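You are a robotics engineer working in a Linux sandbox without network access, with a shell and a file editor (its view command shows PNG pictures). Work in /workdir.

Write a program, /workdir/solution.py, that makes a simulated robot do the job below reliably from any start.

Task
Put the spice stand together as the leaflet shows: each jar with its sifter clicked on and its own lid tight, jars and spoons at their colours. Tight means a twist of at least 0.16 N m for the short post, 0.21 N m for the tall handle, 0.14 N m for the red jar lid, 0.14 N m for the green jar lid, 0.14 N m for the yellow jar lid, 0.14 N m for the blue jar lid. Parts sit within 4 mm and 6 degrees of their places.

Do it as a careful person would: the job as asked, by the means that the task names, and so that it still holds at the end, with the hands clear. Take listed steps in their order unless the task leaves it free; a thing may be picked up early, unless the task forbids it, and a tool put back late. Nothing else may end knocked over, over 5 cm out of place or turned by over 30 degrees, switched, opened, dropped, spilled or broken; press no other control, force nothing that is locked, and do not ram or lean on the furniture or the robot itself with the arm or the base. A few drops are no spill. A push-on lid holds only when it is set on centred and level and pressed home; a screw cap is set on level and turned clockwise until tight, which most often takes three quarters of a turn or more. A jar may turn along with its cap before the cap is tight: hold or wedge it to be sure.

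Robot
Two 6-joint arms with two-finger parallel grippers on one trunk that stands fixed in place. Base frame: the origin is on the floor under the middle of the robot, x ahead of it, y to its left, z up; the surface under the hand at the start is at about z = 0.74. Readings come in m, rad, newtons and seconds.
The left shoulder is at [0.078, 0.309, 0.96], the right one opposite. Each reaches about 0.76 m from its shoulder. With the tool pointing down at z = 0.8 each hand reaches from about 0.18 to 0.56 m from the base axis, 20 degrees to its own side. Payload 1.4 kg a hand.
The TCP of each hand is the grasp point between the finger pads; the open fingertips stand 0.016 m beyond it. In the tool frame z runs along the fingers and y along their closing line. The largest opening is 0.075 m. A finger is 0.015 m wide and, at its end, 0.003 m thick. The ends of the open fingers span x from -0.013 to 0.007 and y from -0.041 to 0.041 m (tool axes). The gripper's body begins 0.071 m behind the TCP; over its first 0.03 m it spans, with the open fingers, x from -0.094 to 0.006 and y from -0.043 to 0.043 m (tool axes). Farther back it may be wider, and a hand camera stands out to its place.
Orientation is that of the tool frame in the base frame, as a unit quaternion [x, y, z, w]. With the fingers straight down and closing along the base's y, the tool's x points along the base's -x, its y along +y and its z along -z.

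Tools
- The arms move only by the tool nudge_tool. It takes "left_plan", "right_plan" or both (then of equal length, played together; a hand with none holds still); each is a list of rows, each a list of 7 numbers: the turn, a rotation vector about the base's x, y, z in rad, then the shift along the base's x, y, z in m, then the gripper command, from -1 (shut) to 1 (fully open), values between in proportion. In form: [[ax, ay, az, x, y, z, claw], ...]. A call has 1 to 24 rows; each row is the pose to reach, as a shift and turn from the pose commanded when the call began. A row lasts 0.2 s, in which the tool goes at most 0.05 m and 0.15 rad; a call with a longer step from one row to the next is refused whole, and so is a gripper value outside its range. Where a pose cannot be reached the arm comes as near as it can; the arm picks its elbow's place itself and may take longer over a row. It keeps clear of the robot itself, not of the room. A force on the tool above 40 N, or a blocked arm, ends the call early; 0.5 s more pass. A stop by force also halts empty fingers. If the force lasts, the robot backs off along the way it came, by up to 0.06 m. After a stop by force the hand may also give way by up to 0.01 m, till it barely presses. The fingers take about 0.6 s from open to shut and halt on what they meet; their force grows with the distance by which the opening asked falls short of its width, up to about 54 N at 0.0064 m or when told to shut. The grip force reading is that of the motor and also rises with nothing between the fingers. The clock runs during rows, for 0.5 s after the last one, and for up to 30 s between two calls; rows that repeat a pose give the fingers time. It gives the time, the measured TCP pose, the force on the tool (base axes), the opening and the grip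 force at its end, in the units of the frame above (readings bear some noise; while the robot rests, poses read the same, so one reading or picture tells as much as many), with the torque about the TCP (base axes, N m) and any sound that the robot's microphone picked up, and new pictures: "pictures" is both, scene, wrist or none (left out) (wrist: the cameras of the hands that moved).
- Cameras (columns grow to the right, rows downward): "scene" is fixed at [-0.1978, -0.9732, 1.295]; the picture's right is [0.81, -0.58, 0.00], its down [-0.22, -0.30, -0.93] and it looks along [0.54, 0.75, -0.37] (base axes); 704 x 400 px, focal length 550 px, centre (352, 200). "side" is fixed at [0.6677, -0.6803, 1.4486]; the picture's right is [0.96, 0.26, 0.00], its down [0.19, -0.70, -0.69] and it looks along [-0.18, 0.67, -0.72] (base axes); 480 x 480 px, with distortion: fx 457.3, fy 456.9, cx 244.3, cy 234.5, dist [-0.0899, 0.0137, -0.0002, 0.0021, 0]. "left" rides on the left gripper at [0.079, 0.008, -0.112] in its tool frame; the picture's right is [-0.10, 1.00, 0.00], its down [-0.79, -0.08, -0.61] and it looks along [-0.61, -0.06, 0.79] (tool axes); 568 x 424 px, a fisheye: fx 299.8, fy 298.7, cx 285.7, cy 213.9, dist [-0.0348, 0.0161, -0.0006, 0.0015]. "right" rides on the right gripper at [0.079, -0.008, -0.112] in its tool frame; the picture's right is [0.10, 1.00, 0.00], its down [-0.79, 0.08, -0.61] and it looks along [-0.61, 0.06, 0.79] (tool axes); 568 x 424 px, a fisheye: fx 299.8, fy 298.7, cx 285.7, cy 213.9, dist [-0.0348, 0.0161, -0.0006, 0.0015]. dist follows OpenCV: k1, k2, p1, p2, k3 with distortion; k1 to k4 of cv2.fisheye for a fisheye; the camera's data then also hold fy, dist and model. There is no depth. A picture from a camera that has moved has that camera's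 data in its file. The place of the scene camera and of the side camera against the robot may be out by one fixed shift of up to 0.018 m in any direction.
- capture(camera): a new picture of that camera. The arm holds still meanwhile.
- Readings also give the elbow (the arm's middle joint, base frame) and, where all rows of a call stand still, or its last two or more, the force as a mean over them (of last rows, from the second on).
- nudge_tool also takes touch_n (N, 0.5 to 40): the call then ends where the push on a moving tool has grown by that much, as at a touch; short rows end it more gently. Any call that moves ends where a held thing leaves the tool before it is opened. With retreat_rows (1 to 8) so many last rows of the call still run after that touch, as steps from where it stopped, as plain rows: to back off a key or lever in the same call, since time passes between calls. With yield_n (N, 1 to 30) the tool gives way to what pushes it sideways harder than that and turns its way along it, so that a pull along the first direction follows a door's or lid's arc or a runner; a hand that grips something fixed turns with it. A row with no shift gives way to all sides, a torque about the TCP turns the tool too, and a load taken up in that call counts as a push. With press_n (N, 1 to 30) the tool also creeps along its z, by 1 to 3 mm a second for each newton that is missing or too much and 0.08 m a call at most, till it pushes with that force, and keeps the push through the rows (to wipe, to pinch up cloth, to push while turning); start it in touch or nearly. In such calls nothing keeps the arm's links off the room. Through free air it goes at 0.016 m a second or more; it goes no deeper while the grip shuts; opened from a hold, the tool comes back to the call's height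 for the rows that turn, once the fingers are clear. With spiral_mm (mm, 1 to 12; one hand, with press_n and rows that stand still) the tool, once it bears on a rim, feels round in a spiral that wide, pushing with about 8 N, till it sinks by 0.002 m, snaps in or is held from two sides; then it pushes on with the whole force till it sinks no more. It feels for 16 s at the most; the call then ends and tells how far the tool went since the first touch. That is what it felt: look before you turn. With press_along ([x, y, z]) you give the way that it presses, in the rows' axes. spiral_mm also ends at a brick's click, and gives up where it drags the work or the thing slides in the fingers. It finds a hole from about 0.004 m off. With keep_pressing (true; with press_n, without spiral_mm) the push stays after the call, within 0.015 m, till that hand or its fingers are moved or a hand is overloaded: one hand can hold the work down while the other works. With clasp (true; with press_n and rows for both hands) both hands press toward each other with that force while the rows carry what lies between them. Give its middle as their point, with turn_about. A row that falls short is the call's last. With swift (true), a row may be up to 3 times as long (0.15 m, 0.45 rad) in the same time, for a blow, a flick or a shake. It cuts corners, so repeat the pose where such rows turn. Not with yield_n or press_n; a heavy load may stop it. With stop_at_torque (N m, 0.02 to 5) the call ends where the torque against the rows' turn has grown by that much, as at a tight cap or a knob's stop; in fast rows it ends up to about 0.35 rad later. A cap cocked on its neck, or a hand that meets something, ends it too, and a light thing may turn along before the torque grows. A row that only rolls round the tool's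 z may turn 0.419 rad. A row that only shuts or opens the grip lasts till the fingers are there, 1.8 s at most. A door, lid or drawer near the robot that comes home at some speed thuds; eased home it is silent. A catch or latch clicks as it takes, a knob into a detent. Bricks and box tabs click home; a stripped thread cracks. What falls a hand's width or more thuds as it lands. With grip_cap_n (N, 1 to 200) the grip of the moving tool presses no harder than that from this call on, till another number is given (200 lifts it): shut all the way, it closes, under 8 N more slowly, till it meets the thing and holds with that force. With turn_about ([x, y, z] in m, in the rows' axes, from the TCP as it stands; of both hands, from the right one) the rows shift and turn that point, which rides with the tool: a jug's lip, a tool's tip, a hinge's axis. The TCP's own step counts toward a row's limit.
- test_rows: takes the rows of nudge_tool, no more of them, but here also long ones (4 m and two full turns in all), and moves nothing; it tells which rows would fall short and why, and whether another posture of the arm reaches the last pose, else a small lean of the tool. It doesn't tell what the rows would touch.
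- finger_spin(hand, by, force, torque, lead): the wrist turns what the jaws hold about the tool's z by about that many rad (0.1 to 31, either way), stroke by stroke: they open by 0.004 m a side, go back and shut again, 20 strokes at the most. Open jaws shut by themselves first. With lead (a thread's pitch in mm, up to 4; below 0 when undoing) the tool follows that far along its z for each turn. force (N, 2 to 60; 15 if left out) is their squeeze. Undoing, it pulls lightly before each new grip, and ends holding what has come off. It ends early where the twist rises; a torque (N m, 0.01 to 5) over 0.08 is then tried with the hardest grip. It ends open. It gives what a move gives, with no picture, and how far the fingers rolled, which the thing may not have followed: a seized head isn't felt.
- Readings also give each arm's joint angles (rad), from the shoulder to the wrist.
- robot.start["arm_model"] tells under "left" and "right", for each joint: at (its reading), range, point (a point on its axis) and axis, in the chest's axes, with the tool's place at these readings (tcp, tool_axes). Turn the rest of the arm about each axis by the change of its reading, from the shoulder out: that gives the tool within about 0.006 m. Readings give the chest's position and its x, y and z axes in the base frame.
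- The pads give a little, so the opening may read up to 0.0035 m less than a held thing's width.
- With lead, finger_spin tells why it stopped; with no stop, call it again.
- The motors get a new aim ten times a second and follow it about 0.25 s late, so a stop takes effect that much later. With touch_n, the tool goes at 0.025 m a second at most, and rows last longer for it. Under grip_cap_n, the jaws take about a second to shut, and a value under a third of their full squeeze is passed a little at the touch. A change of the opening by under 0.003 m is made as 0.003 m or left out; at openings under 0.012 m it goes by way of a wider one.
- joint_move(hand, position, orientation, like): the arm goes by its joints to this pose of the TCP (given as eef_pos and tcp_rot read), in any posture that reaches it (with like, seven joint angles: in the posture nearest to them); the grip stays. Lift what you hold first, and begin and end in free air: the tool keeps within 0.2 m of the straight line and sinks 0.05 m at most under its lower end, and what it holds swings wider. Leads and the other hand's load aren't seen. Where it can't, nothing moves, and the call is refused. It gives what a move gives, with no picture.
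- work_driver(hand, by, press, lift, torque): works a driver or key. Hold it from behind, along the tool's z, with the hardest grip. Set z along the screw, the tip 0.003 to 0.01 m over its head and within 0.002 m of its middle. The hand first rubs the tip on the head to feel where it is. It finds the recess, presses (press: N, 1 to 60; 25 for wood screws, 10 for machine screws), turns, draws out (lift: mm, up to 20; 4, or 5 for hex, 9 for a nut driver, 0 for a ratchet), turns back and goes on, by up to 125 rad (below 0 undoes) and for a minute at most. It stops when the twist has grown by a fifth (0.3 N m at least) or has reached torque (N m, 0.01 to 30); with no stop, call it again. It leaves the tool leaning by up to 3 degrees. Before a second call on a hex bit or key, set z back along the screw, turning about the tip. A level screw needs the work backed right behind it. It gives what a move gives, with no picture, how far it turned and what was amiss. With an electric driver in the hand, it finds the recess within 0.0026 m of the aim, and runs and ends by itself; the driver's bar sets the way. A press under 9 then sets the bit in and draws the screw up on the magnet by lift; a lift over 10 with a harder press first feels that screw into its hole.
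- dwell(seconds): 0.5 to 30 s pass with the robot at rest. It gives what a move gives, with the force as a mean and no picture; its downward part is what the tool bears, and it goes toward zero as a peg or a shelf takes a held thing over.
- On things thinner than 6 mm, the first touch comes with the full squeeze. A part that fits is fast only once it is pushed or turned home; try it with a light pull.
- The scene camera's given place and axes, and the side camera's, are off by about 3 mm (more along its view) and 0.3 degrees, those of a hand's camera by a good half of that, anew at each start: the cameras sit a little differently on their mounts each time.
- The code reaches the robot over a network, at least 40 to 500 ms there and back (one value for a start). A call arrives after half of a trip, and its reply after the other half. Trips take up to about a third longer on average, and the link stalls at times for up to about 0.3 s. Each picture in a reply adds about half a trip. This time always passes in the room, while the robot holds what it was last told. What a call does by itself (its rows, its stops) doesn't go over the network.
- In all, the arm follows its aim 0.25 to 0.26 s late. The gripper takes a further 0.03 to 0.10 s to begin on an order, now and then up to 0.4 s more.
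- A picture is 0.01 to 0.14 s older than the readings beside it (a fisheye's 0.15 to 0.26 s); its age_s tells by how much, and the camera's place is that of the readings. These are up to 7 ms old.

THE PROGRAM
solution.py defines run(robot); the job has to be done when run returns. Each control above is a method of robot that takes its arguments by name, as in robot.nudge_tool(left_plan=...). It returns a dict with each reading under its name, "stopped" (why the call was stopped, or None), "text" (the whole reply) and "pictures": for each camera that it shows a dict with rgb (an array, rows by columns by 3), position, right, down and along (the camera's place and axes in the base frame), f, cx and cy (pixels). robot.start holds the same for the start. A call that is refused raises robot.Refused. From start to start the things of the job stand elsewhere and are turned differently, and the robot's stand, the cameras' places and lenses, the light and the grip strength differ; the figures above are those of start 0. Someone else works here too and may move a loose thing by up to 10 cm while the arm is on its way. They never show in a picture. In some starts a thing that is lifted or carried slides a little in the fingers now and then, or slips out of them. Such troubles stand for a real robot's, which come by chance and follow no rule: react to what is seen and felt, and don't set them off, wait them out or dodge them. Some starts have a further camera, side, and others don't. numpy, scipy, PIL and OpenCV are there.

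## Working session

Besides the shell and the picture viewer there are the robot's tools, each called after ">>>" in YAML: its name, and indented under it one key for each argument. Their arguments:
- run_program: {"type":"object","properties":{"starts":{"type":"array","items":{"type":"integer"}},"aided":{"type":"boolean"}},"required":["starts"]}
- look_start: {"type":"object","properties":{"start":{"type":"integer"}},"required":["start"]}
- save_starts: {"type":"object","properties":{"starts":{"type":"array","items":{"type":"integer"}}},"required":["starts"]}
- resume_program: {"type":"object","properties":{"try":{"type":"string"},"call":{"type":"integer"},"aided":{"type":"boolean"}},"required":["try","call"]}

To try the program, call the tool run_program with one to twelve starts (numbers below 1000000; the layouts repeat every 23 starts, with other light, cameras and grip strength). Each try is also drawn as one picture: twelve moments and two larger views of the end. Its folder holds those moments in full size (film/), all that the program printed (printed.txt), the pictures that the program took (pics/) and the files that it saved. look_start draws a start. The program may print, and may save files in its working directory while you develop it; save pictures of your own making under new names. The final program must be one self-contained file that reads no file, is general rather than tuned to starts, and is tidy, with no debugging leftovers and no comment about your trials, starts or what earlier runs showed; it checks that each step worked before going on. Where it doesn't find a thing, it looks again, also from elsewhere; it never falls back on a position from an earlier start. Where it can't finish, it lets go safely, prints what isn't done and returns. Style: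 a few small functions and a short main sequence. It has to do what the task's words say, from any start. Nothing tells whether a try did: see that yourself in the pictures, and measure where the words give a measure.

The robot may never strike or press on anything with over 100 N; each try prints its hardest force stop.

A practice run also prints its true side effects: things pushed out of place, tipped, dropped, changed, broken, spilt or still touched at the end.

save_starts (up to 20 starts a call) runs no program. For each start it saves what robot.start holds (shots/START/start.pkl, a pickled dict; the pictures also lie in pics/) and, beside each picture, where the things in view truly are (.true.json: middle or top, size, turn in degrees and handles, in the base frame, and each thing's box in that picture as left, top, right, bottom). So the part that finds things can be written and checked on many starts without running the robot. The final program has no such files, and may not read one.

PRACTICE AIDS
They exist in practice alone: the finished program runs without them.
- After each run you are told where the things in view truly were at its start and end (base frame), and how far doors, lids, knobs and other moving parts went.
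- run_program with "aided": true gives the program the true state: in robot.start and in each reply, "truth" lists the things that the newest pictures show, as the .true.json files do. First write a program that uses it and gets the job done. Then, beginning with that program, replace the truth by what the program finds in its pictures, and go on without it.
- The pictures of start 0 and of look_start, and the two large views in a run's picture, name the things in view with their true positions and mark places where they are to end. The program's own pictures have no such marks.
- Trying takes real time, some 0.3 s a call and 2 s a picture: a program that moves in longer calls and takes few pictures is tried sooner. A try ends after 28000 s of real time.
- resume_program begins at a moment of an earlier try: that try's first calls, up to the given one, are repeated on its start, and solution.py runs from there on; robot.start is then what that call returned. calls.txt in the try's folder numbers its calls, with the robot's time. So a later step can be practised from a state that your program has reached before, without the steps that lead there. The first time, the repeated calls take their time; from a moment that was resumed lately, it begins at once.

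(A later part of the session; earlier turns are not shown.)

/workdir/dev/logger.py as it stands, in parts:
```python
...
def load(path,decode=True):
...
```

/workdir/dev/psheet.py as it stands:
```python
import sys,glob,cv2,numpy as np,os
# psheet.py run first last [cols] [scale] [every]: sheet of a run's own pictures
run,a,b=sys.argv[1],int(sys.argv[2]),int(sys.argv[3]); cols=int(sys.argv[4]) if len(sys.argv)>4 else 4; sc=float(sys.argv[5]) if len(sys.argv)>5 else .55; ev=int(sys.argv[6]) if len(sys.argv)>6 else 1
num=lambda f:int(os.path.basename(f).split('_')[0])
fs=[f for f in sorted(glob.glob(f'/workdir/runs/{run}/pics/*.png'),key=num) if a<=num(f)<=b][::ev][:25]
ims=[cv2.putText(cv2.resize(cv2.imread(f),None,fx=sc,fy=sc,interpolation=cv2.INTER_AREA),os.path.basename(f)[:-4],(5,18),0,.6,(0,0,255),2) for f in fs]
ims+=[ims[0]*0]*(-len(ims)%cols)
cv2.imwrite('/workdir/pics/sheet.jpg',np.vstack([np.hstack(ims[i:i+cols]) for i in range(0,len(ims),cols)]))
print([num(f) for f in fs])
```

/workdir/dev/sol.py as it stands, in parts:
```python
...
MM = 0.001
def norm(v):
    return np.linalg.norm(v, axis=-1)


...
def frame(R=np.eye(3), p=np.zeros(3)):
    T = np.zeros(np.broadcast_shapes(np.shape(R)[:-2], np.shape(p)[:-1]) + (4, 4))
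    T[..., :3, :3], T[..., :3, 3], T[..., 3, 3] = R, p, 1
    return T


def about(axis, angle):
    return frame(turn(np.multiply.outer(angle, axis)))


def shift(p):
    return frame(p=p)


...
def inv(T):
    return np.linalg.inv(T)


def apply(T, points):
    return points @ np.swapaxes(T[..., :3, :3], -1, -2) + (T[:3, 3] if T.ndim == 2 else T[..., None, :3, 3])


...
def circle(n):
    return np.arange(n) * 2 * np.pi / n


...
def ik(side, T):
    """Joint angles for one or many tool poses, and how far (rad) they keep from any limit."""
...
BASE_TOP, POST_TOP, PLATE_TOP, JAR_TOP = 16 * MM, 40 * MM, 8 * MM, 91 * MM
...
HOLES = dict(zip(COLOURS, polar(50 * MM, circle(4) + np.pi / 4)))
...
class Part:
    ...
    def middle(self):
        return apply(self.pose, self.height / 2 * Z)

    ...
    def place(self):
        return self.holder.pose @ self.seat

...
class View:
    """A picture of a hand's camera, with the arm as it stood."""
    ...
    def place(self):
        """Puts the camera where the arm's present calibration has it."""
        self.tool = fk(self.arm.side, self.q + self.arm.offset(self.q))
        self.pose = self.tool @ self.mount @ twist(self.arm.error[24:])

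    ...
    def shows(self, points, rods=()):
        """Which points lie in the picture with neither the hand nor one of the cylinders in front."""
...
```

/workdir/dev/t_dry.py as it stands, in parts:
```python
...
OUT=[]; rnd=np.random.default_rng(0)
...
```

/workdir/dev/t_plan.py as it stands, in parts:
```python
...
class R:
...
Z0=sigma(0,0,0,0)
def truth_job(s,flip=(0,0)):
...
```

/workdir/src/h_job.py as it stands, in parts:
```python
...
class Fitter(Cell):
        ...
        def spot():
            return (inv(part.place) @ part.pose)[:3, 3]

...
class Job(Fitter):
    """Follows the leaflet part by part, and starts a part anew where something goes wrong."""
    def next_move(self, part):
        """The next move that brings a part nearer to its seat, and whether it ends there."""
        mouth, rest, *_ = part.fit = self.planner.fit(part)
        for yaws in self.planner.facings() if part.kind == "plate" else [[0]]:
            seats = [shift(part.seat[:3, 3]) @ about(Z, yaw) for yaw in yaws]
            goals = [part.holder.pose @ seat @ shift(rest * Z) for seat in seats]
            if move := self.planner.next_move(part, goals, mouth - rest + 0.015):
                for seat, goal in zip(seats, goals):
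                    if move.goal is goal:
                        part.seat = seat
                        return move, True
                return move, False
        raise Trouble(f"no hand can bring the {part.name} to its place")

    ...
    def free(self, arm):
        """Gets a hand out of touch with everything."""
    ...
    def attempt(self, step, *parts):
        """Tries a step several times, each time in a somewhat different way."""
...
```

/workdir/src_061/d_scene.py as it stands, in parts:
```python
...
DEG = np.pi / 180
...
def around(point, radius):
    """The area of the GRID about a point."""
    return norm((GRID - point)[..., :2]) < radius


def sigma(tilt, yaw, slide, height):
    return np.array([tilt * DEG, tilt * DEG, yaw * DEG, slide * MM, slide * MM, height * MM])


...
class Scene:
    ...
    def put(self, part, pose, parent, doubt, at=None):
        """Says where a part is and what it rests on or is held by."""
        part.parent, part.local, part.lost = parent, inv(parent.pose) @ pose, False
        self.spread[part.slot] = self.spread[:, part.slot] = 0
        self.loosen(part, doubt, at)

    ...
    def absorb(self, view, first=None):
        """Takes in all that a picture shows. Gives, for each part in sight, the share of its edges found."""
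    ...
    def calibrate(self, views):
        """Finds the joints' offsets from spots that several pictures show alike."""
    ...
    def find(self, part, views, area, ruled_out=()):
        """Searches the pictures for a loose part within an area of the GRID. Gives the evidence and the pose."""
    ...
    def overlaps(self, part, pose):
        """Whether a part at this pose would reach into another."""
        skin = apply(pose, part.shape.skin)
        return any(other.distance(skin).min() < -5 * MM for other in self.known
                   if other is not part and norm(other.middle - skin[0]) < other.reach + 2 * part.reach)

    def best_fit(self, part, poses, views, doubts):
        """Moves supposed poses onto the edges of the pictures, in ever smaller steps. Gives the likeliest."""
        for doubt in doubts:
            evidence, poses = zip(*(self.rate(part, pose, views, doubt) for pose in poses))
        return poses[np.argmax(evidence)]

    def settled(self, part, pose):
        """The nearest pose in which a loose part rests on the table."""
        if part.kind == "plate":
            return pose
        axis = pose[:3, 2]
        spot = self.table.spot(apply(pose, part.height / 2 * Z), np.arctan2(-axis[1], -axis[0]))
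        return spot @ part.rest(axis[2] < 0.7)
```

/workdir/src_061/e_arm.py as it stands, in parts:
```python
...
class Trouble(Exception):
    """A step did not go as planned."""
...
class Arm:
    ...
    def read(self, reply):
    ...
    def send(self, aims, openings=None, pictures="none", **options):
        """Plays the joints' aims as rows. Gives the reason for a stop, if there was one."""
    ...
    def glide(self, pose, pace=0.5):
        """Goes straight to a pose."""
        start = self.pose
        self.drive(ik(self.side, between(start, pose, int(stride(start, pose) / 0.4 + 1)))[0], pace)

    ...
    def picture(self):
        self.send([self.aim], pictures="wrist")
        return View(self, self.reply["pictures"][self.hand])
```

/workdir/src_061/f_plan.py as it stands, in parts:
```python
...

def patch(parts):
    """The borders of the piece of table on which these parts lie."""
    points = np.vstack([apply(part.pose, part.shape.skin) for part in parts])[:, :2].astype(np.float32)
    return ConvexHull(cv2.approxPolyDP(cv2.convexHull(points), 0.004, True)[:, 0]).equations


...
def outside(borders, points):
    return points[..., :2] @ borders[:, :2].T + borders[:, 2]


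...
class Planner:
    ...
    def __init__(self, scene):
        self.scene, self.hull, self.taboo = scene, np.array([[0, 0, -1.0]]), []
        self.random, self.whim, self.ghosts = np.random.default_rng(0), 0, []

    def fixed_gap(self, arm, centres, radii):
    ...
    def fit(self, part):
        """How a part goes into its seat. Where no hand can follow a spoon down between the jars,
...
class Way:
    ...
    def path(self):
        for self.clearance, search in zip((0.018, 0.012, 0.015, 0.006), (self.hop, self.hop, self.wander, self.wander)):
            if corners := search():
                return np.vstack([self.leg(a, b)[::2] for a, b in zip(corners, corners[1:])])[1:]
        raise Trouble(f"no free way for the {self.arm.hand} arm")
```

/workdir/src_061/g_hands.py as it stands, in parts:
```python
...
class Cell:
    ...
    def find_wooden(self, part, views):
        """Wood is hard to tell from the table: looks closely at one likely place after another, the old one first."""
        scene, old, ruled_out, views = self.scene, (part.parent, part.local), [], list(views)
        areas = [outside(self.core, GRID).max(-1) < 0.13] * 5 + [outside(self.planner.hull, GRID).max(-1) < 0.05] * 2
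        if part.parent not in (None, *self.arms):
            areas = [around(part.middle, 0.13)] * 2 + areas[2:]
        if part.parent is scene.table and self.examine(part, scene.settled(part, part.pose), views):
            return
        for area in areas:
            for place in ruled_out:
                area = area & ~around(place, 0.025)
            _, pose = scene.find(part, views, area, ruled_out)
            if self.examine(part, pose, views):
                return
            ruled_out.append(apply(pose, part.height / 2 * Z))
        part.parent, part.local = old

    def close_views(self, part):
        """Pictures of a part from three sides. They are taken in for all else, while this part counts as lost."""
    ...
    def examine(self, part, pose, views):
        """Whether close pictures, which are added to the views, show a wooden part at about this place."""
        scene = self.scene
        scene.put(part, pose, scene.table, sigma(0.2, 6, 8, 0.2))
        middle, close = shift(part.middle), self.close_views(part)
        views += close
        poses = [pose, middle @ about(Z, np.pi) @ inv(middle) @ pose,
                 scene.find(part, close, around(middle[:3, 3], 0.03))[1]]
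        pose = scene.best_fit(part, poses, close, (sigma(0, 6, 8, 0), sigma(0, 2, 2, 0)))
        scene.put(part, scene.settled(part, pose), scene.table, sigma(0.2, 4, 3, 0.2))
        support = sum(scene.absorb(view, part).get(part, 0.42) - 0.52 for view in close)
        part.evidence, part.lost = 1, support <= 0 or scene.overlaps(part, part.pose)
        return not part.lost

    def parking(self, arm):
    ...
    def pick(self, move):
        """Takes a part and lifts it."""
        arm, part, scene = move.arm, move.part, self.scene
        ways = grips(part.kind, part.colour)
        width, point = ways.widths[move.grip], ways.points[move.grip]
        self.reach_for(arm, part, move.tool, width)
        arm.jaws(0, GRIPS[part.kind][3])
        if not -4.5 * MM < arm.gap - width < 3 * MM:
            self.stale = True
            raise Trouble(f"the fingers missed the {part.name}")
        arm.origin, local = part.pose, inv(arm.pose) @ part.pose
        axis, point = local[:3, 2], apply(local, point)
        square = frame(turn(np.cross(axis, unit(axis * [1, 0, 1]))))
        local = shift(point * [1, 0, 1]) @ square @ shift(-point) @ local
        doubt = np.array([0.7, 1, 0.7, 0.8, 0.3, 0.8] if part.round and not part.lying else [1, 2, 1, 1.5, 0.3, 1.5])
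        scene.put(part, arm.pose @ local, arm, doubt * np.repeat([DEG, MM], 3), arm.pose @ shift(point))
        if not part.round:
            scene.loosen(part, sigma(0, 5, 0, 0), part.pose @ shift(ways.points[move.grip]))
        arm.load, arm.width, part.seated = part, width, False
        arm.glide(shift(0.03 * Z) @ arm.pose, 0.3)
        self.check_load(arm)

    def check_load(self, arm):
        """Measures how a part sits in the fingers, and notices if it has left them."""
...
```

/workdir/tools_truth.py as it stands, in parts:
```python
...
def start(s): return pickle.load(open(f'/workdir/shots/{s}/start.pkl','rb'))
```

```bash
cd /workdir && sed -n 1,75p src/c_vision.py; cat dev/t_dry.py; cat dev/t_upset.py; grep -n "hull" src/*.py
```

```text
# ---------------------------------------------------------------- pictures

def soft(x):
    return np.clip(np.maximum(0.5 + x, 0.15 + 0.1 * x), 0, 1)


def shade_maps(rgb):
    """How well each pixel fits each of the SHADES, from 0 to 255."""
    r, g, b = cv2.split(np.log(cv2.GaussianBlur(rgb.astype(np.float32), (0, 0), 0.8) + 8))
    warm, deep, lit = r - g, g - b, soft((np.maximum(np.maximum(r, g), b) - 3.7) / 0.4)
    maps = [soft((0.11 - warm) / 0.1) * soft((deep - 0.3) / 0.15),
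            soft((deep - 2.5 * warm - 0.25) / 0.3) * soft((warm - 0.06) / 0.1),
            soft((-0.15 - deep) / 0.25),
            soft((warm - 0.62) / 0.2),
            soft((0.17 - np.abs(warm)) / 0.1) * soft((0.28 - np.abs(deep)) / 0.15),
            soft((0.2 - np.abs(warm - 0.34)) / 0.08) * soft((deep - 0.33) / 0.15)
            * soft((0.6 - deep + 2.5 * warm) / 0.3),
            np.ones_like(lit)]
    steel = np.maximum(soft((0.5 - deep) / 0.2), 1 - lit)
    return (np.dstack([shade * lit for shade in maps] + [steel]) * 255).astype(np.uint8)


def lab(rgb):
    return cv2.cvtColor(rgb.astype(np.float32) / 255, cv2.COLOR_RGB2Lab) * np.float32([0.7, 1, 1])


def edge_maps(rgb):
    """Edge direction as a vector of the doubled angle, less the grain around it: one coarse map and one fine."""
    picture = cv2.GaussianBlur(lab(rgb), (0, 0), 0.8)
    gx, gy = (cv2.Sobel(picture, cv2.CV_32F, dx, 1 - dx, scale=1 / 8) for dx in (1, 0))
    edges = np.dstack([(gx * gx - gy * gy).sum(2), 2 * (gx * gy).sum(2)])
    edges *= 127 / (norm(edges)[..., None] + 3.0)
    edges = np.clip(edges - cv2.blur(edges, (41, 41)), -127, 127)
    return [cv2.GaussianBlur(edges, (0, 0), blur).astype(np.int8) for blur in (2.5, 0.7)]


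def hidden(points, eye, rods):
    """Which points have one of the cylinders between them and the eye."""
    reach = norm(eye - points)[:, None]
    sight = (eye - points) / reach
    offset = points[:, None] - rods[:, :3]
    along, climb = (offset * rods[:, 3:6]).sum(-1), sight @ rods[:, 3:6].T + 1e-9
    enter, leave = np.sort([(0.4 * MM - along) / climb, (rods[:, 6] - 0.4 * MM - along) / climb], axis=0)
    enter, leave = np.maximum(enter, 0), np.minimum(leave, reach)
    slope = (offset * sight[:, None]).sum(-1) - along * climb
    t = np.clip(-slope / (1 - climb ** 2 + 1e-9), enter, leave)
    miss = (offset ** 2).sum(-1) - along ** 2 + 2 * t * slope + t * t * (1 - climb ** 2)
    return ((leave > enter) & (miss < np.maximum(rods[:, 8] - 0.5 * MM, 0) ** 2)).any(1)


def screened(points, eye, tool, gap):
    """Which points have the hand between them and the eye."""
    balls = hand_balls(0, gap)[:-7]
    centres, sight = apply(tool, balls[:, :3]) - eye, points - eye
    along = np.minimum(unit(sight) @ centres.T, norm(sight)[:, None])
    miss = (centres ** 2).sum(1) - 2 * along * (unit(sight) @ centres.T) + along ** 2
    return (miss < (balls[:, 3] * 1.15 + 1.5 * MM) ** 2).any(1)


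class View:
    """A picture of a hand's camera, with the arm as it stood."""

    def __init__(self, arm, picture):
        self.arm, self.q, self.gap = arm, arm.q - arm.lean * BACKLASH, arm.gap
        axes = Rotation.from_matrix(np.transpose([picture[k] for k in ("right", "down", "along")])).as_matrix()
        self.mount = inv(fk(arm.side, arm.q)) @ frame(axes, picture["position"])
        self.focal = np.array([picture["f"], picture["fy"]])
        self.centre = np.array([picture["cx"], picture["cy"]]) - 0.5
        self.lens = [*picture["dist"][::-1], 1]
        self.rgb = picture["rgb"]
        self.size = np.array(self.rgb.shape[1::-1])
        self.shades, self.edges = shade_maps(self.rgb), edge_maps(self.rgb)
        self.place()
"""the whole job on a kinematic stand-in, without pictures. Arguments: layouts (truth scenes) or checkpoints"""
import sys,time,pickle; sys.path[:0]=['/workdir/dev','/workdir']
import sol
from t_plan import *
OUT=[]; rnd=np.random.default_rng(0)
sol.DRAG=np.zeros(6); sol.BACKLASH=np.full(6,1e-9); sol.print=lambda *a: OUT.append('!!'+str(a[0]).replace('the ',''))
def send(self,aims,openings=None,pictures='none',**o):
    aims=np.clip(aims,*LIMITS.T); self.q=self.aim=aims[-1]
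    if openings: self.opening=openings[-1]
    if own_gap(self.side,*arm_balls(self.side,aims,self.opening)).min()<-.003: OUT.append('BODY')
Arm.send=send; Arm.reset=lambda s:None
_push=Arm.push
def push(self,poses,forces,*a,**k):
    _push(self,poses,forces,*a,**k); self.q=self.aim=np.clip(ik(self.side,poses[-1])[0]-self.offset(self.q),*LIMITS.T); self.snapped|=bool(np.min(forces)<-26); self.n=getattr(self,'n',0)+1
Arm.push=push; Arm.force=np.zeros(3); Arm.moment=lambda s,a:.5*(s.n>4)
def jaws(self,o,f=None): self.opening=o; self.gap=o or getattr(self,'w',0)
Arm.jaws=jaws
_reach=Cell.reach_for
def reach(self,arm,part,tool,width): arm.w=width; arm.n=0; _reach(self,arm,part,tool,width)
Cell.reach_for=reach
def look(self,arm,part,unseen=0): self.fresh.add(part); return 1.
Cell.look=look
def search(self):
    self.stale=False; self.tour()
    for p in self.scene.all: p.evidence=1
Cell.search=search; Arm.picture=lambda s:None
_pick=Cell.pick
def pick(self,m):
    _pick(self,m); a=m.arm; a.load.local=twist(rnd.normal(size=6)*[.005,.025,.005,.0007,0,.0007])@a.load.local
Cell.pick=pick
Fitter.probe=lambda s,arm,over,sp: arm.glide(over(arm.load.fit.rest*Z)) or True
def sits(s,arm,part,h):
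    if h==3*MM: part.local=part.seat.copy()
    return True
Fitter.sits=sits
def stands(s,part):
    part.local=part.seat@about(Z,np.angle(complex(*part.local[:2,0]))); return True
Fitter.stands=stands
_swivel=Planner.swivel
def swivel(self,part):
    s=_swivel(self,part); OUT.append('{%s%.0f of %.0f w%.0f t%.0f}'%(s.arm.hand[0],s.span/DEG,part.skew/DEG,s.width*1e3,np.arccos(min(1,-s.tool[2,2]))/DEG)); return s
Planner.swivel=swivel
def desc(m,last=False): return '%s:%s PULL p%.0f'%(m.arm.hand[0],m.part.name,np.degrees(np.arccos(-(m.part.pose@m.tool)[2,2]))) if m.grip is None else describe(m,last)+('%s'%m.goal[:2,3].round(2) if m.part.kind=='base' else '')
_carry=Cell.carry_out
def carry(self,m): OUT.append(desc(m)); _carry(self,m)
Cell.carry_out=carry
_next=Job.next_move
def nxt(self,part):
    m,last=_next(self,part)
    if last and V and (m.part.pose@m.tool)[2,2]>-.75: OUT.append(desc(m,True))
    return m,last
Job.next_move=nxt
_stroke=Planner.stroke
def stroke(self,part,*a):
    s=_stroke(self,part,*a)
    if part.seated and not a: OUT.append('(%s%.0f/%.0f)'%(s.arm.hand[0],s.span/DEG,np.arccos(min(1,-s.tool[2,2]))/DEG))
    return s
Planner.stroke=stroke
V=False
def dry(s):
    global rnd; OUT.clear(); t0=time.time()
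    if s.isdigit():
        rnd=np.random.default_rng(int(s)); job=truth_job(int(s)%23,(1,int(s)//23%2))
        for a in job.arms: a.error[:6]=rnd.normal(size=6)*ARM_SPREAD[:6]
    else:
        job=pickle.load(open(f'/workdir/runs/{s}.pkl','rb'))[0]; job.fresh=set(); __import__('conv').convert(job,ARM_SPREAD)
    job.robot=type('R',(),{'Refused':ZeroDivisionError}); job.stale=False
    for a in job.arms: a.bias*=0
    for p in job.scene.all: p.evidence=1; p.shape=Shape(p.kind,p.colour); p.done|=p.lost and p.kind in('sifter','spoon')
    if not job.scene.post.seated: job.attempt(job.berth)
    for step in job.scene.steps:
        OUT.append("|")
        if not all(p.done for p in step) and not job.complete(step): break
    job.attempt(job.park)
    out=[o for k,o in enumerate(OUT) if k==0 or o!=OUT[k-1]]
    print(s,*out,'MISSING' if (m:=[p.name for st in job.scene.steps for p in st if not p.done]) else '',*m,'plate %.0f'%(np.degrees(np.angle(complex(*job.scene.plate.pose[:2,0])))%90),'%.0fs'%(time.time()-t0),flush=True)
if __name__=='__main__':
    for s in sys.argv[1:]: dry(s)
"""dry run in which every first pick of a part is followed by an alarm and a slide in the fingers"""
import sys; sys.path[:0]=['/workdir/dev','/workdir']
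from t_dry import *
import t_dry
_enter=Fitter.enter; SEEN=set()
def enter(self,arm):
    p=arm.load
    if p not in SEEN and (p.kind!='lid' or p.colour=='red') and (p.kind!='sifter' or p.holder.colour=='red'):
        SEEN.add(p); T=p.place@shift((FITS[p.kind].mouth+.015)*Z)@self.spin_for(arm,p.place@shift(FITS[p.kind].rest*Z),.03); self.travel(arm,T)
        g=shift(.012*Z); p.local=g@about(Y,np.random.default_rng(len(SEEN)).uniform(-.4,.4)*(1 if p.long else .7))@inv(g)@p.local
        self.stale=True; raise Trouble('alarm '+p.name)
    _enter(self,arm)
Fitter.enter=enter
_sd=Cell.set_down
def sd(self,arm,goal,over=0):
    if over: OUT.append('over%.0f'%(over*1e3))
    _sd(self,arm,goal,over)
Cell.set_down=sd
t_dry.desc=lambda *a:'.'
for s in sys.argv[1:]: dry(s)
src/d_scene.py:244:                    hull = cv2.convexHull(view.pixels(apply(other.pose, other.shape.skin)).astype(np.int32))
src/d_scene.py:245:                    cv2.fillConvexPoly(free, hull, 0)
src/f_plan.py:105:    within the hull is known to be free."""
src/f_plan.py:108:        self.scene, self.hull, self.taboo = scene, np.array([[0, 0, -1.0]]), []
src/f_plan.py:113:        height, beyond = centres[..., 2] - self.scene.table.pose[2, 3], outside(self.hull, centres) - 0.025
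src/f_plan.py:115:        around = np.where(self.hull[:, 0] > 0.35, slope, np.maximum(slope, height[..., None] - 0.045)).min(-1)
src/f_plan.py:230:        scene, model.hull, yaws, costs = model.scene, self.hull, circle(24)[:6], []
src/f_plan.py:262:        free = (outside(self.hull, GRID).max(-1) < 0.02).astype(np.uint8)
src/f_plan.py:356:        inside = outside(self.hull, points).max(-1) < -0.06
src/g_hands.py:23:        self.core, self.tours = self.planner.hull, 0
src/g_hands.py:55:            planner.hull = patch(scene.known)
src/g_hands.py:85:        evidence, pose = scene.find(sought, views, outside(self.planner.hull, GRID).max(-1) < 0.13)
src/g_hands.py:96:        areas = [outside(self.core, GRID).max(-1) < 0.13] * 5 + [outside(self.planner.hull, GRID).max(-1) < 0.05] * 2
```

```bash
cd /workdir && python3 dev/psheet.py 062_start199 625 690 5 0.55 1
```

```text
[625, 628, 630, 632, 634, 636, 639, 641, 644, 646, 648, 650, 652, 654, 656, 658, 661, 665, 667, 669, 671, 675, 679, 681, 685]
```

View /workdir/pics/sheet.jpg

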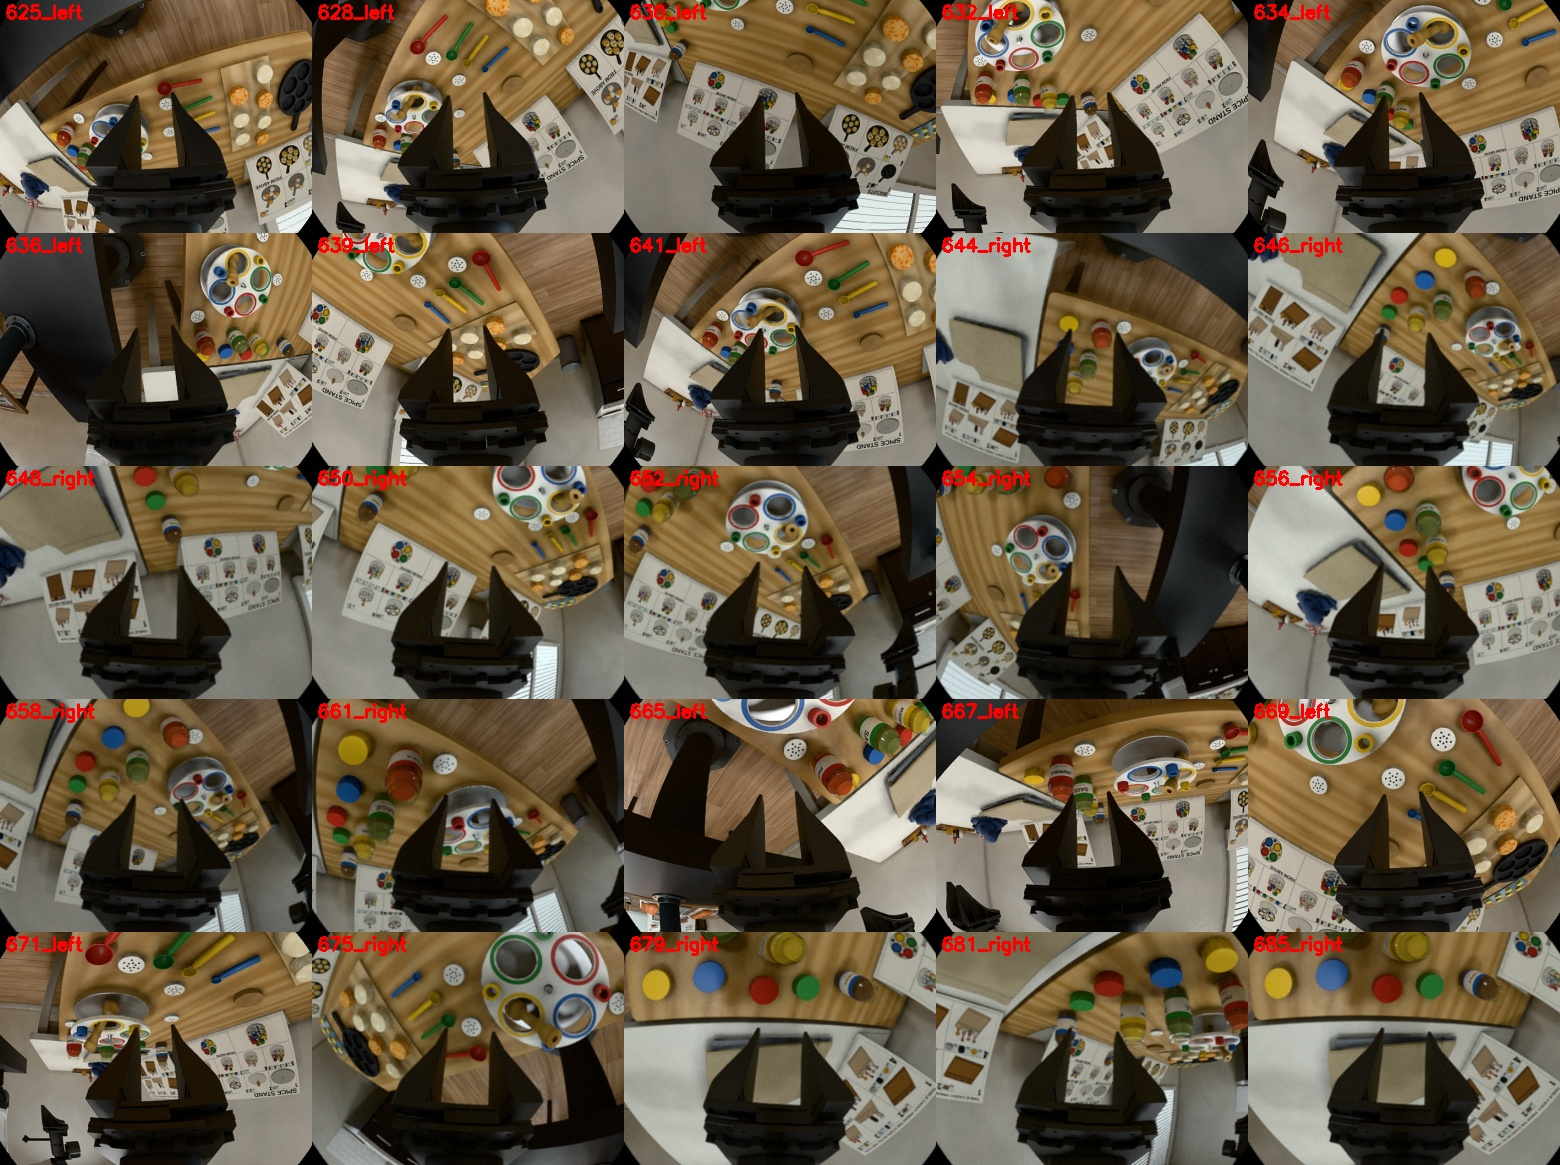

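```bash
cd /workdir && sed -n 75,164p src/c_vision.py; cat dev/t_plan.py | head -40; sed -n 650,672p runs/062_start199/calls.txt | tr '\n' ';'; ls runs/062_start199/pics | grep png | sort -n | awk -F_ '$1>664 && $1<760' | tr '\n' ' '; grep -n "^def " src/a_geometry.py
```

```text
        self.place()

    def place(self):
        """Puts the camera where the arm's present calibration has it."""
        self.tool = fk(self.arm.side, self.q + self.arm.offset(self.q))
        self.pose = self.tool @ self.mount @ twist(self.arm.error[24:])

    def pixels(self, points):
        seen = (points - self.pose[:3, 3]) @ self.pose[:3, :3]
        r = norm(seen[..., :2]) + 1e-12
        angle = np.minimum(np.arctan2(r, seen[..., 2]), 1.5)
        return seen[..., :2] * (angle * np.polyval(self.lens, angle ** 2) / r)[..., None] * self.focal + self.centre

    def rays(self, pixels):
        flat, angles = (pixels - self.centre) / self.focal, np.linspace(0, 1.5, 300)
        angle = np.interp(norm(flat), angles * np.polyval(self.lens, angles ** 2), angles)
        return np.c_[unit(flat) * np.sin(angle)[:, None], np.cos(angle)]

    def shows(self, points, rods=()):
        """Which points lie in the picture with neither the hand nor one of the cylinders in front."""
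        pixels, eye = self.pixels(points), self.pose[:3, 3]
        ok = ((pixels > 6) & (pixels < self.size - 7)).all(-1) & (norm((pixels - self.centre) / self.focal) < 0.97)
        ok[ok] = ~screened(points[ok], eye, self.tool, self.gap)
        if len(rods) and ok.any():
            ok[ok] = ~hidden(points[ok], eye, rods)
        return ok


class Outline:
    """The edge points of a part, at a supposed pose, as one view would show them."""

    def __init__(self, view, part, pose, others, most=110):
        rows = part.shape.outline(apply(inv(pose), view.pose[:3, 3]))
        shown = view.shows(apply(pose, rows[:, :3]), np.vstack([part.rods(pose), others]))
        self.view, self.share = view, shown.mean()
        rows = rows[shown]
        rows = rows[np.linspace(0, len(rows) - 1, min(most, len(rows))).astype(int)]
        self.rows, points = rows, apply(pose, rows[:, :3])
        self.pixels, self.shade = view.pixels(points), rows[:, 9].astype(int)
        moves = np.stack([view.pixels(points + 1e-5 * axis) - self.pixels for axis in pose[:3, :3].T], -1) * 1e5
        tangent, inward = (np.einsum("mij,mj->mi", moves, rows[:, k:k + 3]) for k in (3, 6))
        normal = unit(tangent[:, ::-1] * [1, -1])
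        self.normal = normal * -np.sign((normal * inward).sum(1))[:, None]
        self.slope = np.concatenate([np.cross(rows[:, None, :3], moves), moves], -1)

    def __len__(self):
        return len(self.pixels)

    def match(self, steps, level):
        """For each small motion of the part and each point, the evidence of an edge with the right shade inside."""
        def index(pixels):
            at = np.clip(pixels + 0.5, 0, self.view.size - 1).astype(int)
            return at[..., 1], at[..., 0]
        pixels = self.pixels + (steps @ self.slope.reshape(-1, 6).T).reshape(len(steps), -1, 2)
        nx, ny = self.normal.T
        edge = self.view.edges[level][index(pixels)]
        inside = self.view.shades[(*index(pixels - (3, 2.2)[level] * self.normal), self.shade)]
        along = edge[..., 0] * (nx * nx - ny * ny) + edge[..., 1] * (2 * nx * ny)
        return (along + 15) * inside / (142 * 255)

    def edges(self, reach=3.0):
        """How far out each edge truly lies (pixels), and which of them were found."""
        steps = np.arange(-reach - 1, reach + 1.1, 0.5)
        grid = (self.pixels[:, None] + self.normal[:, None] * steps[:, None]).astype(np.float32)
        cut = lab(np.clip(cv2.remap(self.view.rgb.astype(np.float32), grid, None, cv2.INTER_CUBIC), 0, 255))
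        cut = cv2.GaussianBlur(cut, (7, 1), 1.2)
        rise = norm(cut[:, 2:] - cut[:, :-2])
        before, peak, after = rise[:, :-2], rise[:, 1:-1], rise[:, 2:]
        at = np.clip(grid[:, 2:-2] - 2.2 * self.normal[:, None] + 0.5, 0, self.view.size - 1).astype(int)
        shade = self.view.shades[at[..., 1], at[..., 0], self.shade[:, None]]
        good = (peak >= before) & (peak >= after) & (peak > 1.0) & (shade > 10)
        best = (good * np.sqrt(peak * (shade + 30.0)) * np.exp(-(steps[2:-2] / reach) ** 2)).argmax(1)
        a, b, c, found = (x[np.arange(len(best)), best] for x in (before, peak, after, good))
        return steps[2:-2][best] + 0.25 * (a - c) / np.minimum(a - 2 * b + c, -1e-6), found


def best_step(outlines, spread, tries=500):
    """The small motion, among those that the covariance allows, that best lays the outlines on the edges."""
    values, vectors = np.linalg.eigh(spread)
    root = vectors * np.sqrt(np.maximum(values, 0))
    total = sum(map(len, outlines))
    swing = np.sqrt(sum(((o.slope @ root) ** 2).sum((0, 1)) for o in outlines) / total) + 1e-6
    random, best = np.random.default_rng(0), np.zeros((1, 6))
    for level, pixels, count, keep in ((0, 99, tries, 8), (0, 3, 150, 6), (1, 1.5, 150, 4), (1, 0.6, 100, 1)):
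        if level or swing.max() > 2.5:
            noise = random.normal(size=(count, 6)) * np.minimum(pixels / swing, 1.3 if pixels == 99 else 0.7)
            best = np.vstack([best, best[np.arange(count) % len(best)] + noise])
            score = sum(o.match(best @ root.T, level).sum(1) for o in outlines)
            best = best[np.argsort(0.006 * total * (best ** 2).sum(1) - score)[:keep]]
    return root @ best[0]
import sys,time; sys.path[:0]=['/workdir/dev','/workdir']
from sol import *
from tools_truth import things,start
from t_find import short
cv2.setNumThreads(1)
class R:
    def __init__(s,st): s.start=st
Z0=sigma(0,0,0,0)
def truth_job(s,flip=(0,0)):
    job=Job(R(start(s))); sc=job.scene
    th=things(s); base=[t for t in th if 'base' in t['name']][0]
    for t in th:
        n=short(t['name']); p=[p for p in sc.all if p.name==n and not p.parent][0]; yaw=np.radians(t['yaw']); c=np.array(t['centre'])
        if p.kind=='spoon':
            yaw+=np.pi/2
            if polar(1,yaw)@(c-base['centre'])<0: yaw+=np.pi
        if p.kind=='handle': yaw+=np.pi/2+np.pi*flip[1]
        if p.kind=='post': yaw+=np.pi*flip[0]
        sc.put(p,sc.table.spot(c,yaw)@shift(12*MM*Z*(p.kind=='plate'))@p.rest(p.long),sc.table,Z0)
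    d=polar(1,np.radians(base['yaw']+90)); side=np.array([d[1],-d[0],0])
    todo=[(sc.lids[1],(-.12,.25),side),(sc.lids[2],(-.02,.26),side)]+[(p,o,d) for p,o in zip([p for p in sc.sifters if not p.parent],((0,-.13),(.07,-.12),(-.1,-.1)))]
    for p,off,way in todo:
        for k in range(20):
            c=base['centre']+d*off[0]+side*off[1]+way*.005*k
            if min(o.distance(np.array([[c[0],c[1],.745]]))[0] for o in sc.known)>p.radius+.012: break
        sc.put(p,sc.table.spot(c),sc.table,Z0)
    job.planner.hull=patch(sc.known); job.planner.taboo.append((sc.plate.middle,.12)); return job
def describe(m,last):
    g=grips(m.part.kind,m.part.colour); T=m.part.pose@m.tool
    return '%s:%s h%.0f t%.0f p%.0f%s%s'%(m.arm.hand[0],m.part.name,g.points[m.grip][2]*1e3,np.degrees(np.arccos(min(1,-m.tool[2,2])))*np.sign(m.tool[2,0]),np.degrees(np.arccos(min(1,-T[2,2]))),' i%.0f'%np.degrees(np.arcsin(abs(T[2,1]))) if abs(T[2,1])>.15 else '','' if last else '>up' if m.goal[2,2]>.7 else '>ly')
def simulate(job,part):
    out=[]; sc=job.scene
    for k in range(8):
        try: m,last=job.next_move(part)
        except Trouble: out.append('STUCK:'+part.name); break
        if not last or part.kind in('post','handle','spoon') or (m.part.pose@m.tool)[2,2]>-.8: out.append(describe(m,last))
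        if last: break
        sc.put(m.part,m.goal,sc.table,Z0)
    else: out.append('LOOP')
    sc.put(part,part.place@shift(FITS[part.kind].rest*Z*(part.kind!='spoon')),part.holder,Z0); part.seated=True
650 1446.7 s nudge_tool;651 1451.7 s nudge_tool;652 1452.5 s nudge_tool;653 1457.8 s nudge_tool;654 1460.8 s nudge_tool;655 1461.6 s nudge_tool;656 1469.1 s nudge_tool;657 1469.9 s nudge_tool;658 1472.8 s nudge_tool;659 1478.1 s nudge_tool;660 1478.8 s nudge_tool;661 1484.1 s nudge_tool;662 1486.7 s nudge_tool;663 1487.5 s nudge_tool;664 1490.3 s joint_move;665 1491.2 s joint_move;666 1493.8 s nudge_tool;667 1494.6 s nudge_tool;668 1496.5 s nudge_tool;669 1497.3 s nudge_tool;670 1500.4 s nudge_tool;671 1501.1 s nudge_tool;672 1504.8 s nudge_tool;665_left.png 667_left.png 669_left.png 671_left.png 675_right.png 679_right.png 681_right.png 685_right.png 687_right.png 689_right.png 693_left.png 697_right.png 700_right.png 703_right.png 707_left.png 710_right.png 713_left.png 715_left.png 718_right.png 721_left.png 725_left.png 727_left.png 729_left.png 731_left.png 733_left.png 735_left.png 738_left.png 740_left.png 743_right.png 745_right.png 747_right.png 749_right.png 751_right.png 753_right.png 756_right.png 758_right.png 17:def norm(v):
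21:def unit(v):
25:def turn(v):
30:def rotvec(R):
34:def frame(R=np.eye(3), p=np.zeros(3)):
40:def about(axis, angle):
44:def shift(p):
48:def twist(v):
52:def inv(T):
56:def apply(T, points):
60:def polar(radius, angle):
64:def circle(n):
68:def adjoint(T):
74:def tool_pose(p, yaw=0.0, pitch=0.0, roll=0.0):
84:def shoulder(side):
88:def links(side, q):
102:def fk(side, q):
106:def screws(side, q):
113:def jacobian(side, q, point):
118:def margin(q):
123:def ik(side, T):
```

```bash
cd /workdir && python3 dev/psheet.py 062_start199 505 570 4 0.6 1
python3 - <<'EOF'
import re
def sub(f,a,b):
    t=open(f).read(); assert t.count(a)==1,(f,a,t.count(a)); open(f,'w').write(t.replace(a,b))
sub('src/e_arm.py','''        self.send([self.aim], pictures="wrist")
        return View(self, self.reply["pictures"][self.hand])
''','''        """A new picture of the hand's camera. A call that is stopped gives none and is repeated."""
        for _ in range(3):
            self.send([self.aim], pictures="wrist")
            if self.hand in self.reply["pictures"]:
                return View(self, self.reply["pictures"][self.hand])
        raise Trouble(f"the {self.hand} camera gives no picture")
''')
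sub('src/f_plan.py','''def patch(parts):
    """The borders of the piece of table on which these parts lie."""
    points = np.vstack([apply(part.pose, part.shape.skin) for part in parts])[:, :2].astype(np.float32)
''','''def footprint(parts):
    return [apply(part.pose, part.shape.skin)[:, :2] for part in parts]


def patch(parts, ground=()):
    """The borders of the piece of table on which these parts lie, and which takes in these further points."""
    points = np.vstack([*footprint(parts), *ground]).astype(np.float32)
''')
sub('src/f_plan.py','''    within the hull is known to be free."""
''','''    within the hull is known to be free; the bounds for the hands also take in a part that has strayed from it."""
''')
sub('src/f_plan.py','''        self.random, self.whim, self.ghosts = np.random.default_rng(0), 0, []
''','''        self.ground, self.bounds = [], self.hull
        self.random, self.whim, self.ghosts = np.random.default_rng(0), 0, []

    def stake(self, parts):
        """Takes the piece of table on which these parts lie as the one to work on."""
        self.ground = footprint(parts)
        self.hull = self.bounds = patch(parts)

    def admit(self, part):
        """Lets the hands go to a part even if it has fallen, or has been moved, beyond the hull."""
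        self.bounds = patch([part], self.ground) if outside(self.hull, part.middle).max() > 0 else self.hull
''')
sub('src/f_plan.py','outside(self.hull, centres) - 0.025','outside(self.bounds, centres) - 0.025')
sub('src/f_plan.py','np.where(self.hull[:, 0] > 0.35','np.where(self.bounds[:, 0] > 0.35')
sub('src/f_plan.py','scene, model.hull, yaws, costs','scene, model.bounds, yaws, costs')
sub('src/g_hands.py','planner.hull = patch(scene.known)','planner.stake(scene.known)')
sub('src/h_job.py','''        mouth, rest, *_ = part.fit = self.planner.fit(part)
''','''        self.planner.admit(part)
        mouth, rest, *_ = part.fit = self.planner.fit(part)
''')
# a handle that has fallen through a ring
sub('src/d_scene.py','''    def settled(self, part, pose):
''','''    def propped(self, part):
        """Poses in which a long part, either end up, stands on the base and leans on a ring of the mounted plate."""
        ends = [np.eye(4), shift(part.height * Z) @ about(X, np.pi)]
        leans = [shift([16 * MM - 42 * MM * np.tan(lean), 0, 12 * MM * np.sin(lean) - POST_TOP]) @ about(Y, lean)
                 for lean in np.array([8, 24, 40]) * DEG]
        return [self.plate.pose @ shift(hole) @ about(Z, yaw) @ lean @ end
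                for hole in HOLES.values() for yaw in circle(8) for lean in leans for end in ends]

    def way_out(self, part):
        """The step by which a gripped part is lifted: straight up, or out of the ring through which it has fallen."""
        if part.parent is not self.base or part.seated or part is not self.handle:
            return 0.03 * Z
        foot = min(apply(part.pose, np.outer([0.1, 0.9], part.height * Z)), key=lambda end: end[2])
        step = min((apply(self.plate.pose, hole) - foot for hole in HOLES.values()), key=norm)
        return step * (1 + 0.03 / max(step[2], 0.02))

    def settled(self, part, pose):
''')
sub('src/g_hands.py','''        part.parent, part.local = old

''','''        if not (scene.plate.seated and scene.plate.found and self.examine_rings(part, views)):
            part.parent, part.local = old

''')
sub('src/g_hands.py','''        support = sum(scene.absorb(view, part).get(part, 0.42) - 0.52 for view in close)
        part.evidence, part.lost = 1, support <= 0 or scene.overlaps(part, part.pose)
        return not part.lost
''','''        return self.confirm(part, close)

    def examine_rings(self, part, views):
        """Whether close pictures show that a wooden part has fallen through a ring of the mounted plate."""
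        scene = self.scene
        scene.put(part, part.place, scene.base, np.zeros(6))
        near = sorted((view for view in views if view.shows(scene.plate.middle[None])[0]),
                      key=lambda view: norm(view.pose[:3, 3] - scene.plate.middle))[:5]
        pose = scene.best_fit(part, scene.propped(part), near, (sigma(6, 0, 5, 1), sigma(3, 0, 2, 1)))
        scene.put(part, pose, scene.base, np.zeros(6))
        close = self.close_views(part)
        pose = scene.best_fit(part, [pose, *scene.propped(part)], close, (sigma(6, 0, 5, 1), sigma(3, 0, 2, 1)))
        scene.put(part, pose, scene.base, sigma(3, 3, 2, 2))
        return self.confirm(part, close)

    def confirm(self, part, views):
        """Whether these pictures bear out the pose that a wooden part has been given."""
        support = sum(self.scene.absorb(view, part).get(part, 0.42) - 0.52 for view in views)
        part.evidence, part.lost = 1, support <= 0 or self.scene.overlaps(part, part.pose)
        return not part.lost
''')
sub('src/g_hands.py','''        scene.put(part, part.place, scene.base, np.zeros(6))
''','')
sub('src/g_hands.py','arm.origin, local = part.pose, inv(arm.pose) @ part.pose','arm.origin, local, lift = part.pose, inv(arm.pose) @ part.pose, scene.way_out(part)')
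sub('src/g_hands.py','''        arm.glide(shift(0.03 * Z) @ arm.pose, 0.3)
        self.check_load(arm)''','''        arm.glide(shift(lift) @ arm.pose, 0.3)
        self.check_load(arm)''')
sub('dev/t_plan.py','job.planner.hull=patch(sc.known)','job.planner.stake(sc.known)')
EOF
python3 build.py
cat > dev/t_ring.py <<'EOF'
"""the search in the rings, on the pictures of a run"""
import sys,json,time,glob,os; sys.path[:0]=['/workdir/dev','/workdir']
from t_plan import *
st=start(15); job=Job(R(st)); sc=job.scene; t0=time.time()
mounts={a.hand:View(a,st['pictures'][a.hand]).mount for a in job.arms}
def view(n):
    f=glob.glob(f'/workdir/runs/062_start199/pics/{n}_*.png')[0]; hand=f.split('_')[-1][:-4]; a=[a for a in job.arms if a.hand==hand][0]
    p=json.load(open(f[:-4]+'.json')); p['rgb']=cv2.imread(f)[...,::-1].copy()
    T=frame(Rotation.from_matrix(np.transpose([p[k] for k in('right','down','along')])).as_matrix(),p['position'])
    a.q=ik(a.side,T@inv(mounts[hand]))[0]; a.gap=.03; return View(a,p)
views=[view(n) for n in (625,628,630,632,634,636,639,641,644,646,648,650,652,654,656,658,661)]
sc.calibrate(views); sc.plate.seated=True
ev,P=sc.find(sc.plate,views,around(np.array([.43,.04,0]),.1))
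sc.put(sc.base,sc.table.spot(P[:3,3]),sc.table,sigma(.2,4,3,.2)); sc.put(sc.post,sc.post.place,sc.base,Z0); sc.post.seated=True
sc.put(sc.plate,sc.plate.place@about(Z,np.arctan2(P[1,0],P[0,0])),sc.post,sigma(.5,3,.5,.3))
for p in sc.lids: sc.put(p,sc.find(p,views,around(np.array([.5,-.2,0]),.25))[1],sc.table,sigma(.2,4,3,.2))
for _ in range(2):
    for v in views: sc.absorb(v)
print('plate',ev,sc.plate.middle.round(3),time.time()-t0,flush=True)
def close(part):
    print('first',part.middle.round(3),part.pose[:3,2].round(2),time.time()-t0); part.lost=True
    vs=[view(n) for n in (675,634,652)]
    for v in vs: sc.absorb(v)
    return vs
job.close_views=close
_a=sc.absorb
def ab(v,f=None):
    s=_a(v,f)
    if f: print('share',s.get(f))
    return s
sc.absorb=ab
print(job.examine_rings(sc.handle,views),sc.handle.middle.round(3),sc.handle.pose[:3,2].round(2),'true .411 .077 .797',sc.way_out(sc.handle).round(3),time.time()-t0)
EOF
cat > dev/t_stray.py <<'EOF'
"""dry runs: a lid beyond the hull, a handle in a ring"""
import sys; sys.path[:0]=['/workdir/dev','/workdir']
from t_dry import *
def ready(s,upto,xy=None):
    job=truth_job(s); sc=job.scene; job.robot=type('R',(),{'Refused':ZeroDivisionError}); OUT.clear()
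    if xy: sc.put(sc.base,sc.table.spot(np.array(xy)),sc.table,Z0)
    for p in sc.all: p.evidence=1
    for p in sum(sc.steps[:upto],[]): sc.put(p,p.place,p.holder,Z0); p.seated=p.done=True
    return job,sc
t0=time.time(); job,sc=ready(16,6); p=sc.lids[3]; p.seated=p.done=False
job.planner.ground=[g for g in job.planner.ground if g[:,1].min()>-.25]; job.planner.hull=patch([],job.planner.ground)
sc.put(p,sc.table.spot(np.array([.317,-.284])),sc.table,Z0); print('beyond',outside(job.planner.hull,p.middle).max())
job.attempt(job.mount,p); print('lid',p.done,*OUT,time.time()-t0,flush=True)
for k in (57,100,171):
    job,sc=ready(15,2,[.432,.039]); p=sc.handle
    for s in sc.sifters: s.lost=norm(s.middle-sc.base.middle)<.11
    sc.put(p,sc.propped(p)[k],sc.base,Z0); print(k,p.pose[:3,2].round(2),sc.way_out(p).round(3),sc.overlaps(p,p.pose))
    job.attempt(job.mount,p); print('handle',p.done,*OUT,time.time()-t0,flush=True)
EOF
export OMP_NUM_THREADS=1 OPENBLAS_NUM_THREADS=1
timeout 100 python3 dev/t_ring.py > /tmp/ring.txt 2>&1 & timeout 100 python3 dev/t_stray.py > /tmp/stray.txt 2>&1; wait; cat /tmp/ring.txt /tmp/stray.txt
```

```text
[508, 511, 513, 515, 519, 521, 523, 525, 531, 535, 538, 541, 543, 545, 547, 552, 558, 561, 563, 565]
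plate 0.3160619774313057 [0.431 0.027 0.81 ] 6.552527189254761
first [0.399 0.065 0.808] [ 0.35  0.33 -0.88] 9.434727191925049
share 0.7166666666666667
share 0.75
share 0.5853658536585366
True [0.401 0.065 0.802] [ 0.36  0.48 -0.8 ] true .411 .077 .797 [-0.007 -0.023  0.057] 12.046578407287598
beyond 0.08782778865388216
lid True (l75/0) 1.2216849327087402
57 [-0.29 -0.29 -0.91] [-0.002 -0.002  0.056] False
handle True l:handle h36 t-120 p36>ly (l120/28) 10.066709041595459
100 [0.64 0.   0.77] [0.029 0.    0.055] False
handle True (l120/28) 11.003870487213135
171 [ 0.41  0.   -0.91] [ 0.003 -0.     0.056] False
handle True l:handle h7 t-131 p37 i18>ly (l120/28) 18.75184392929077
```

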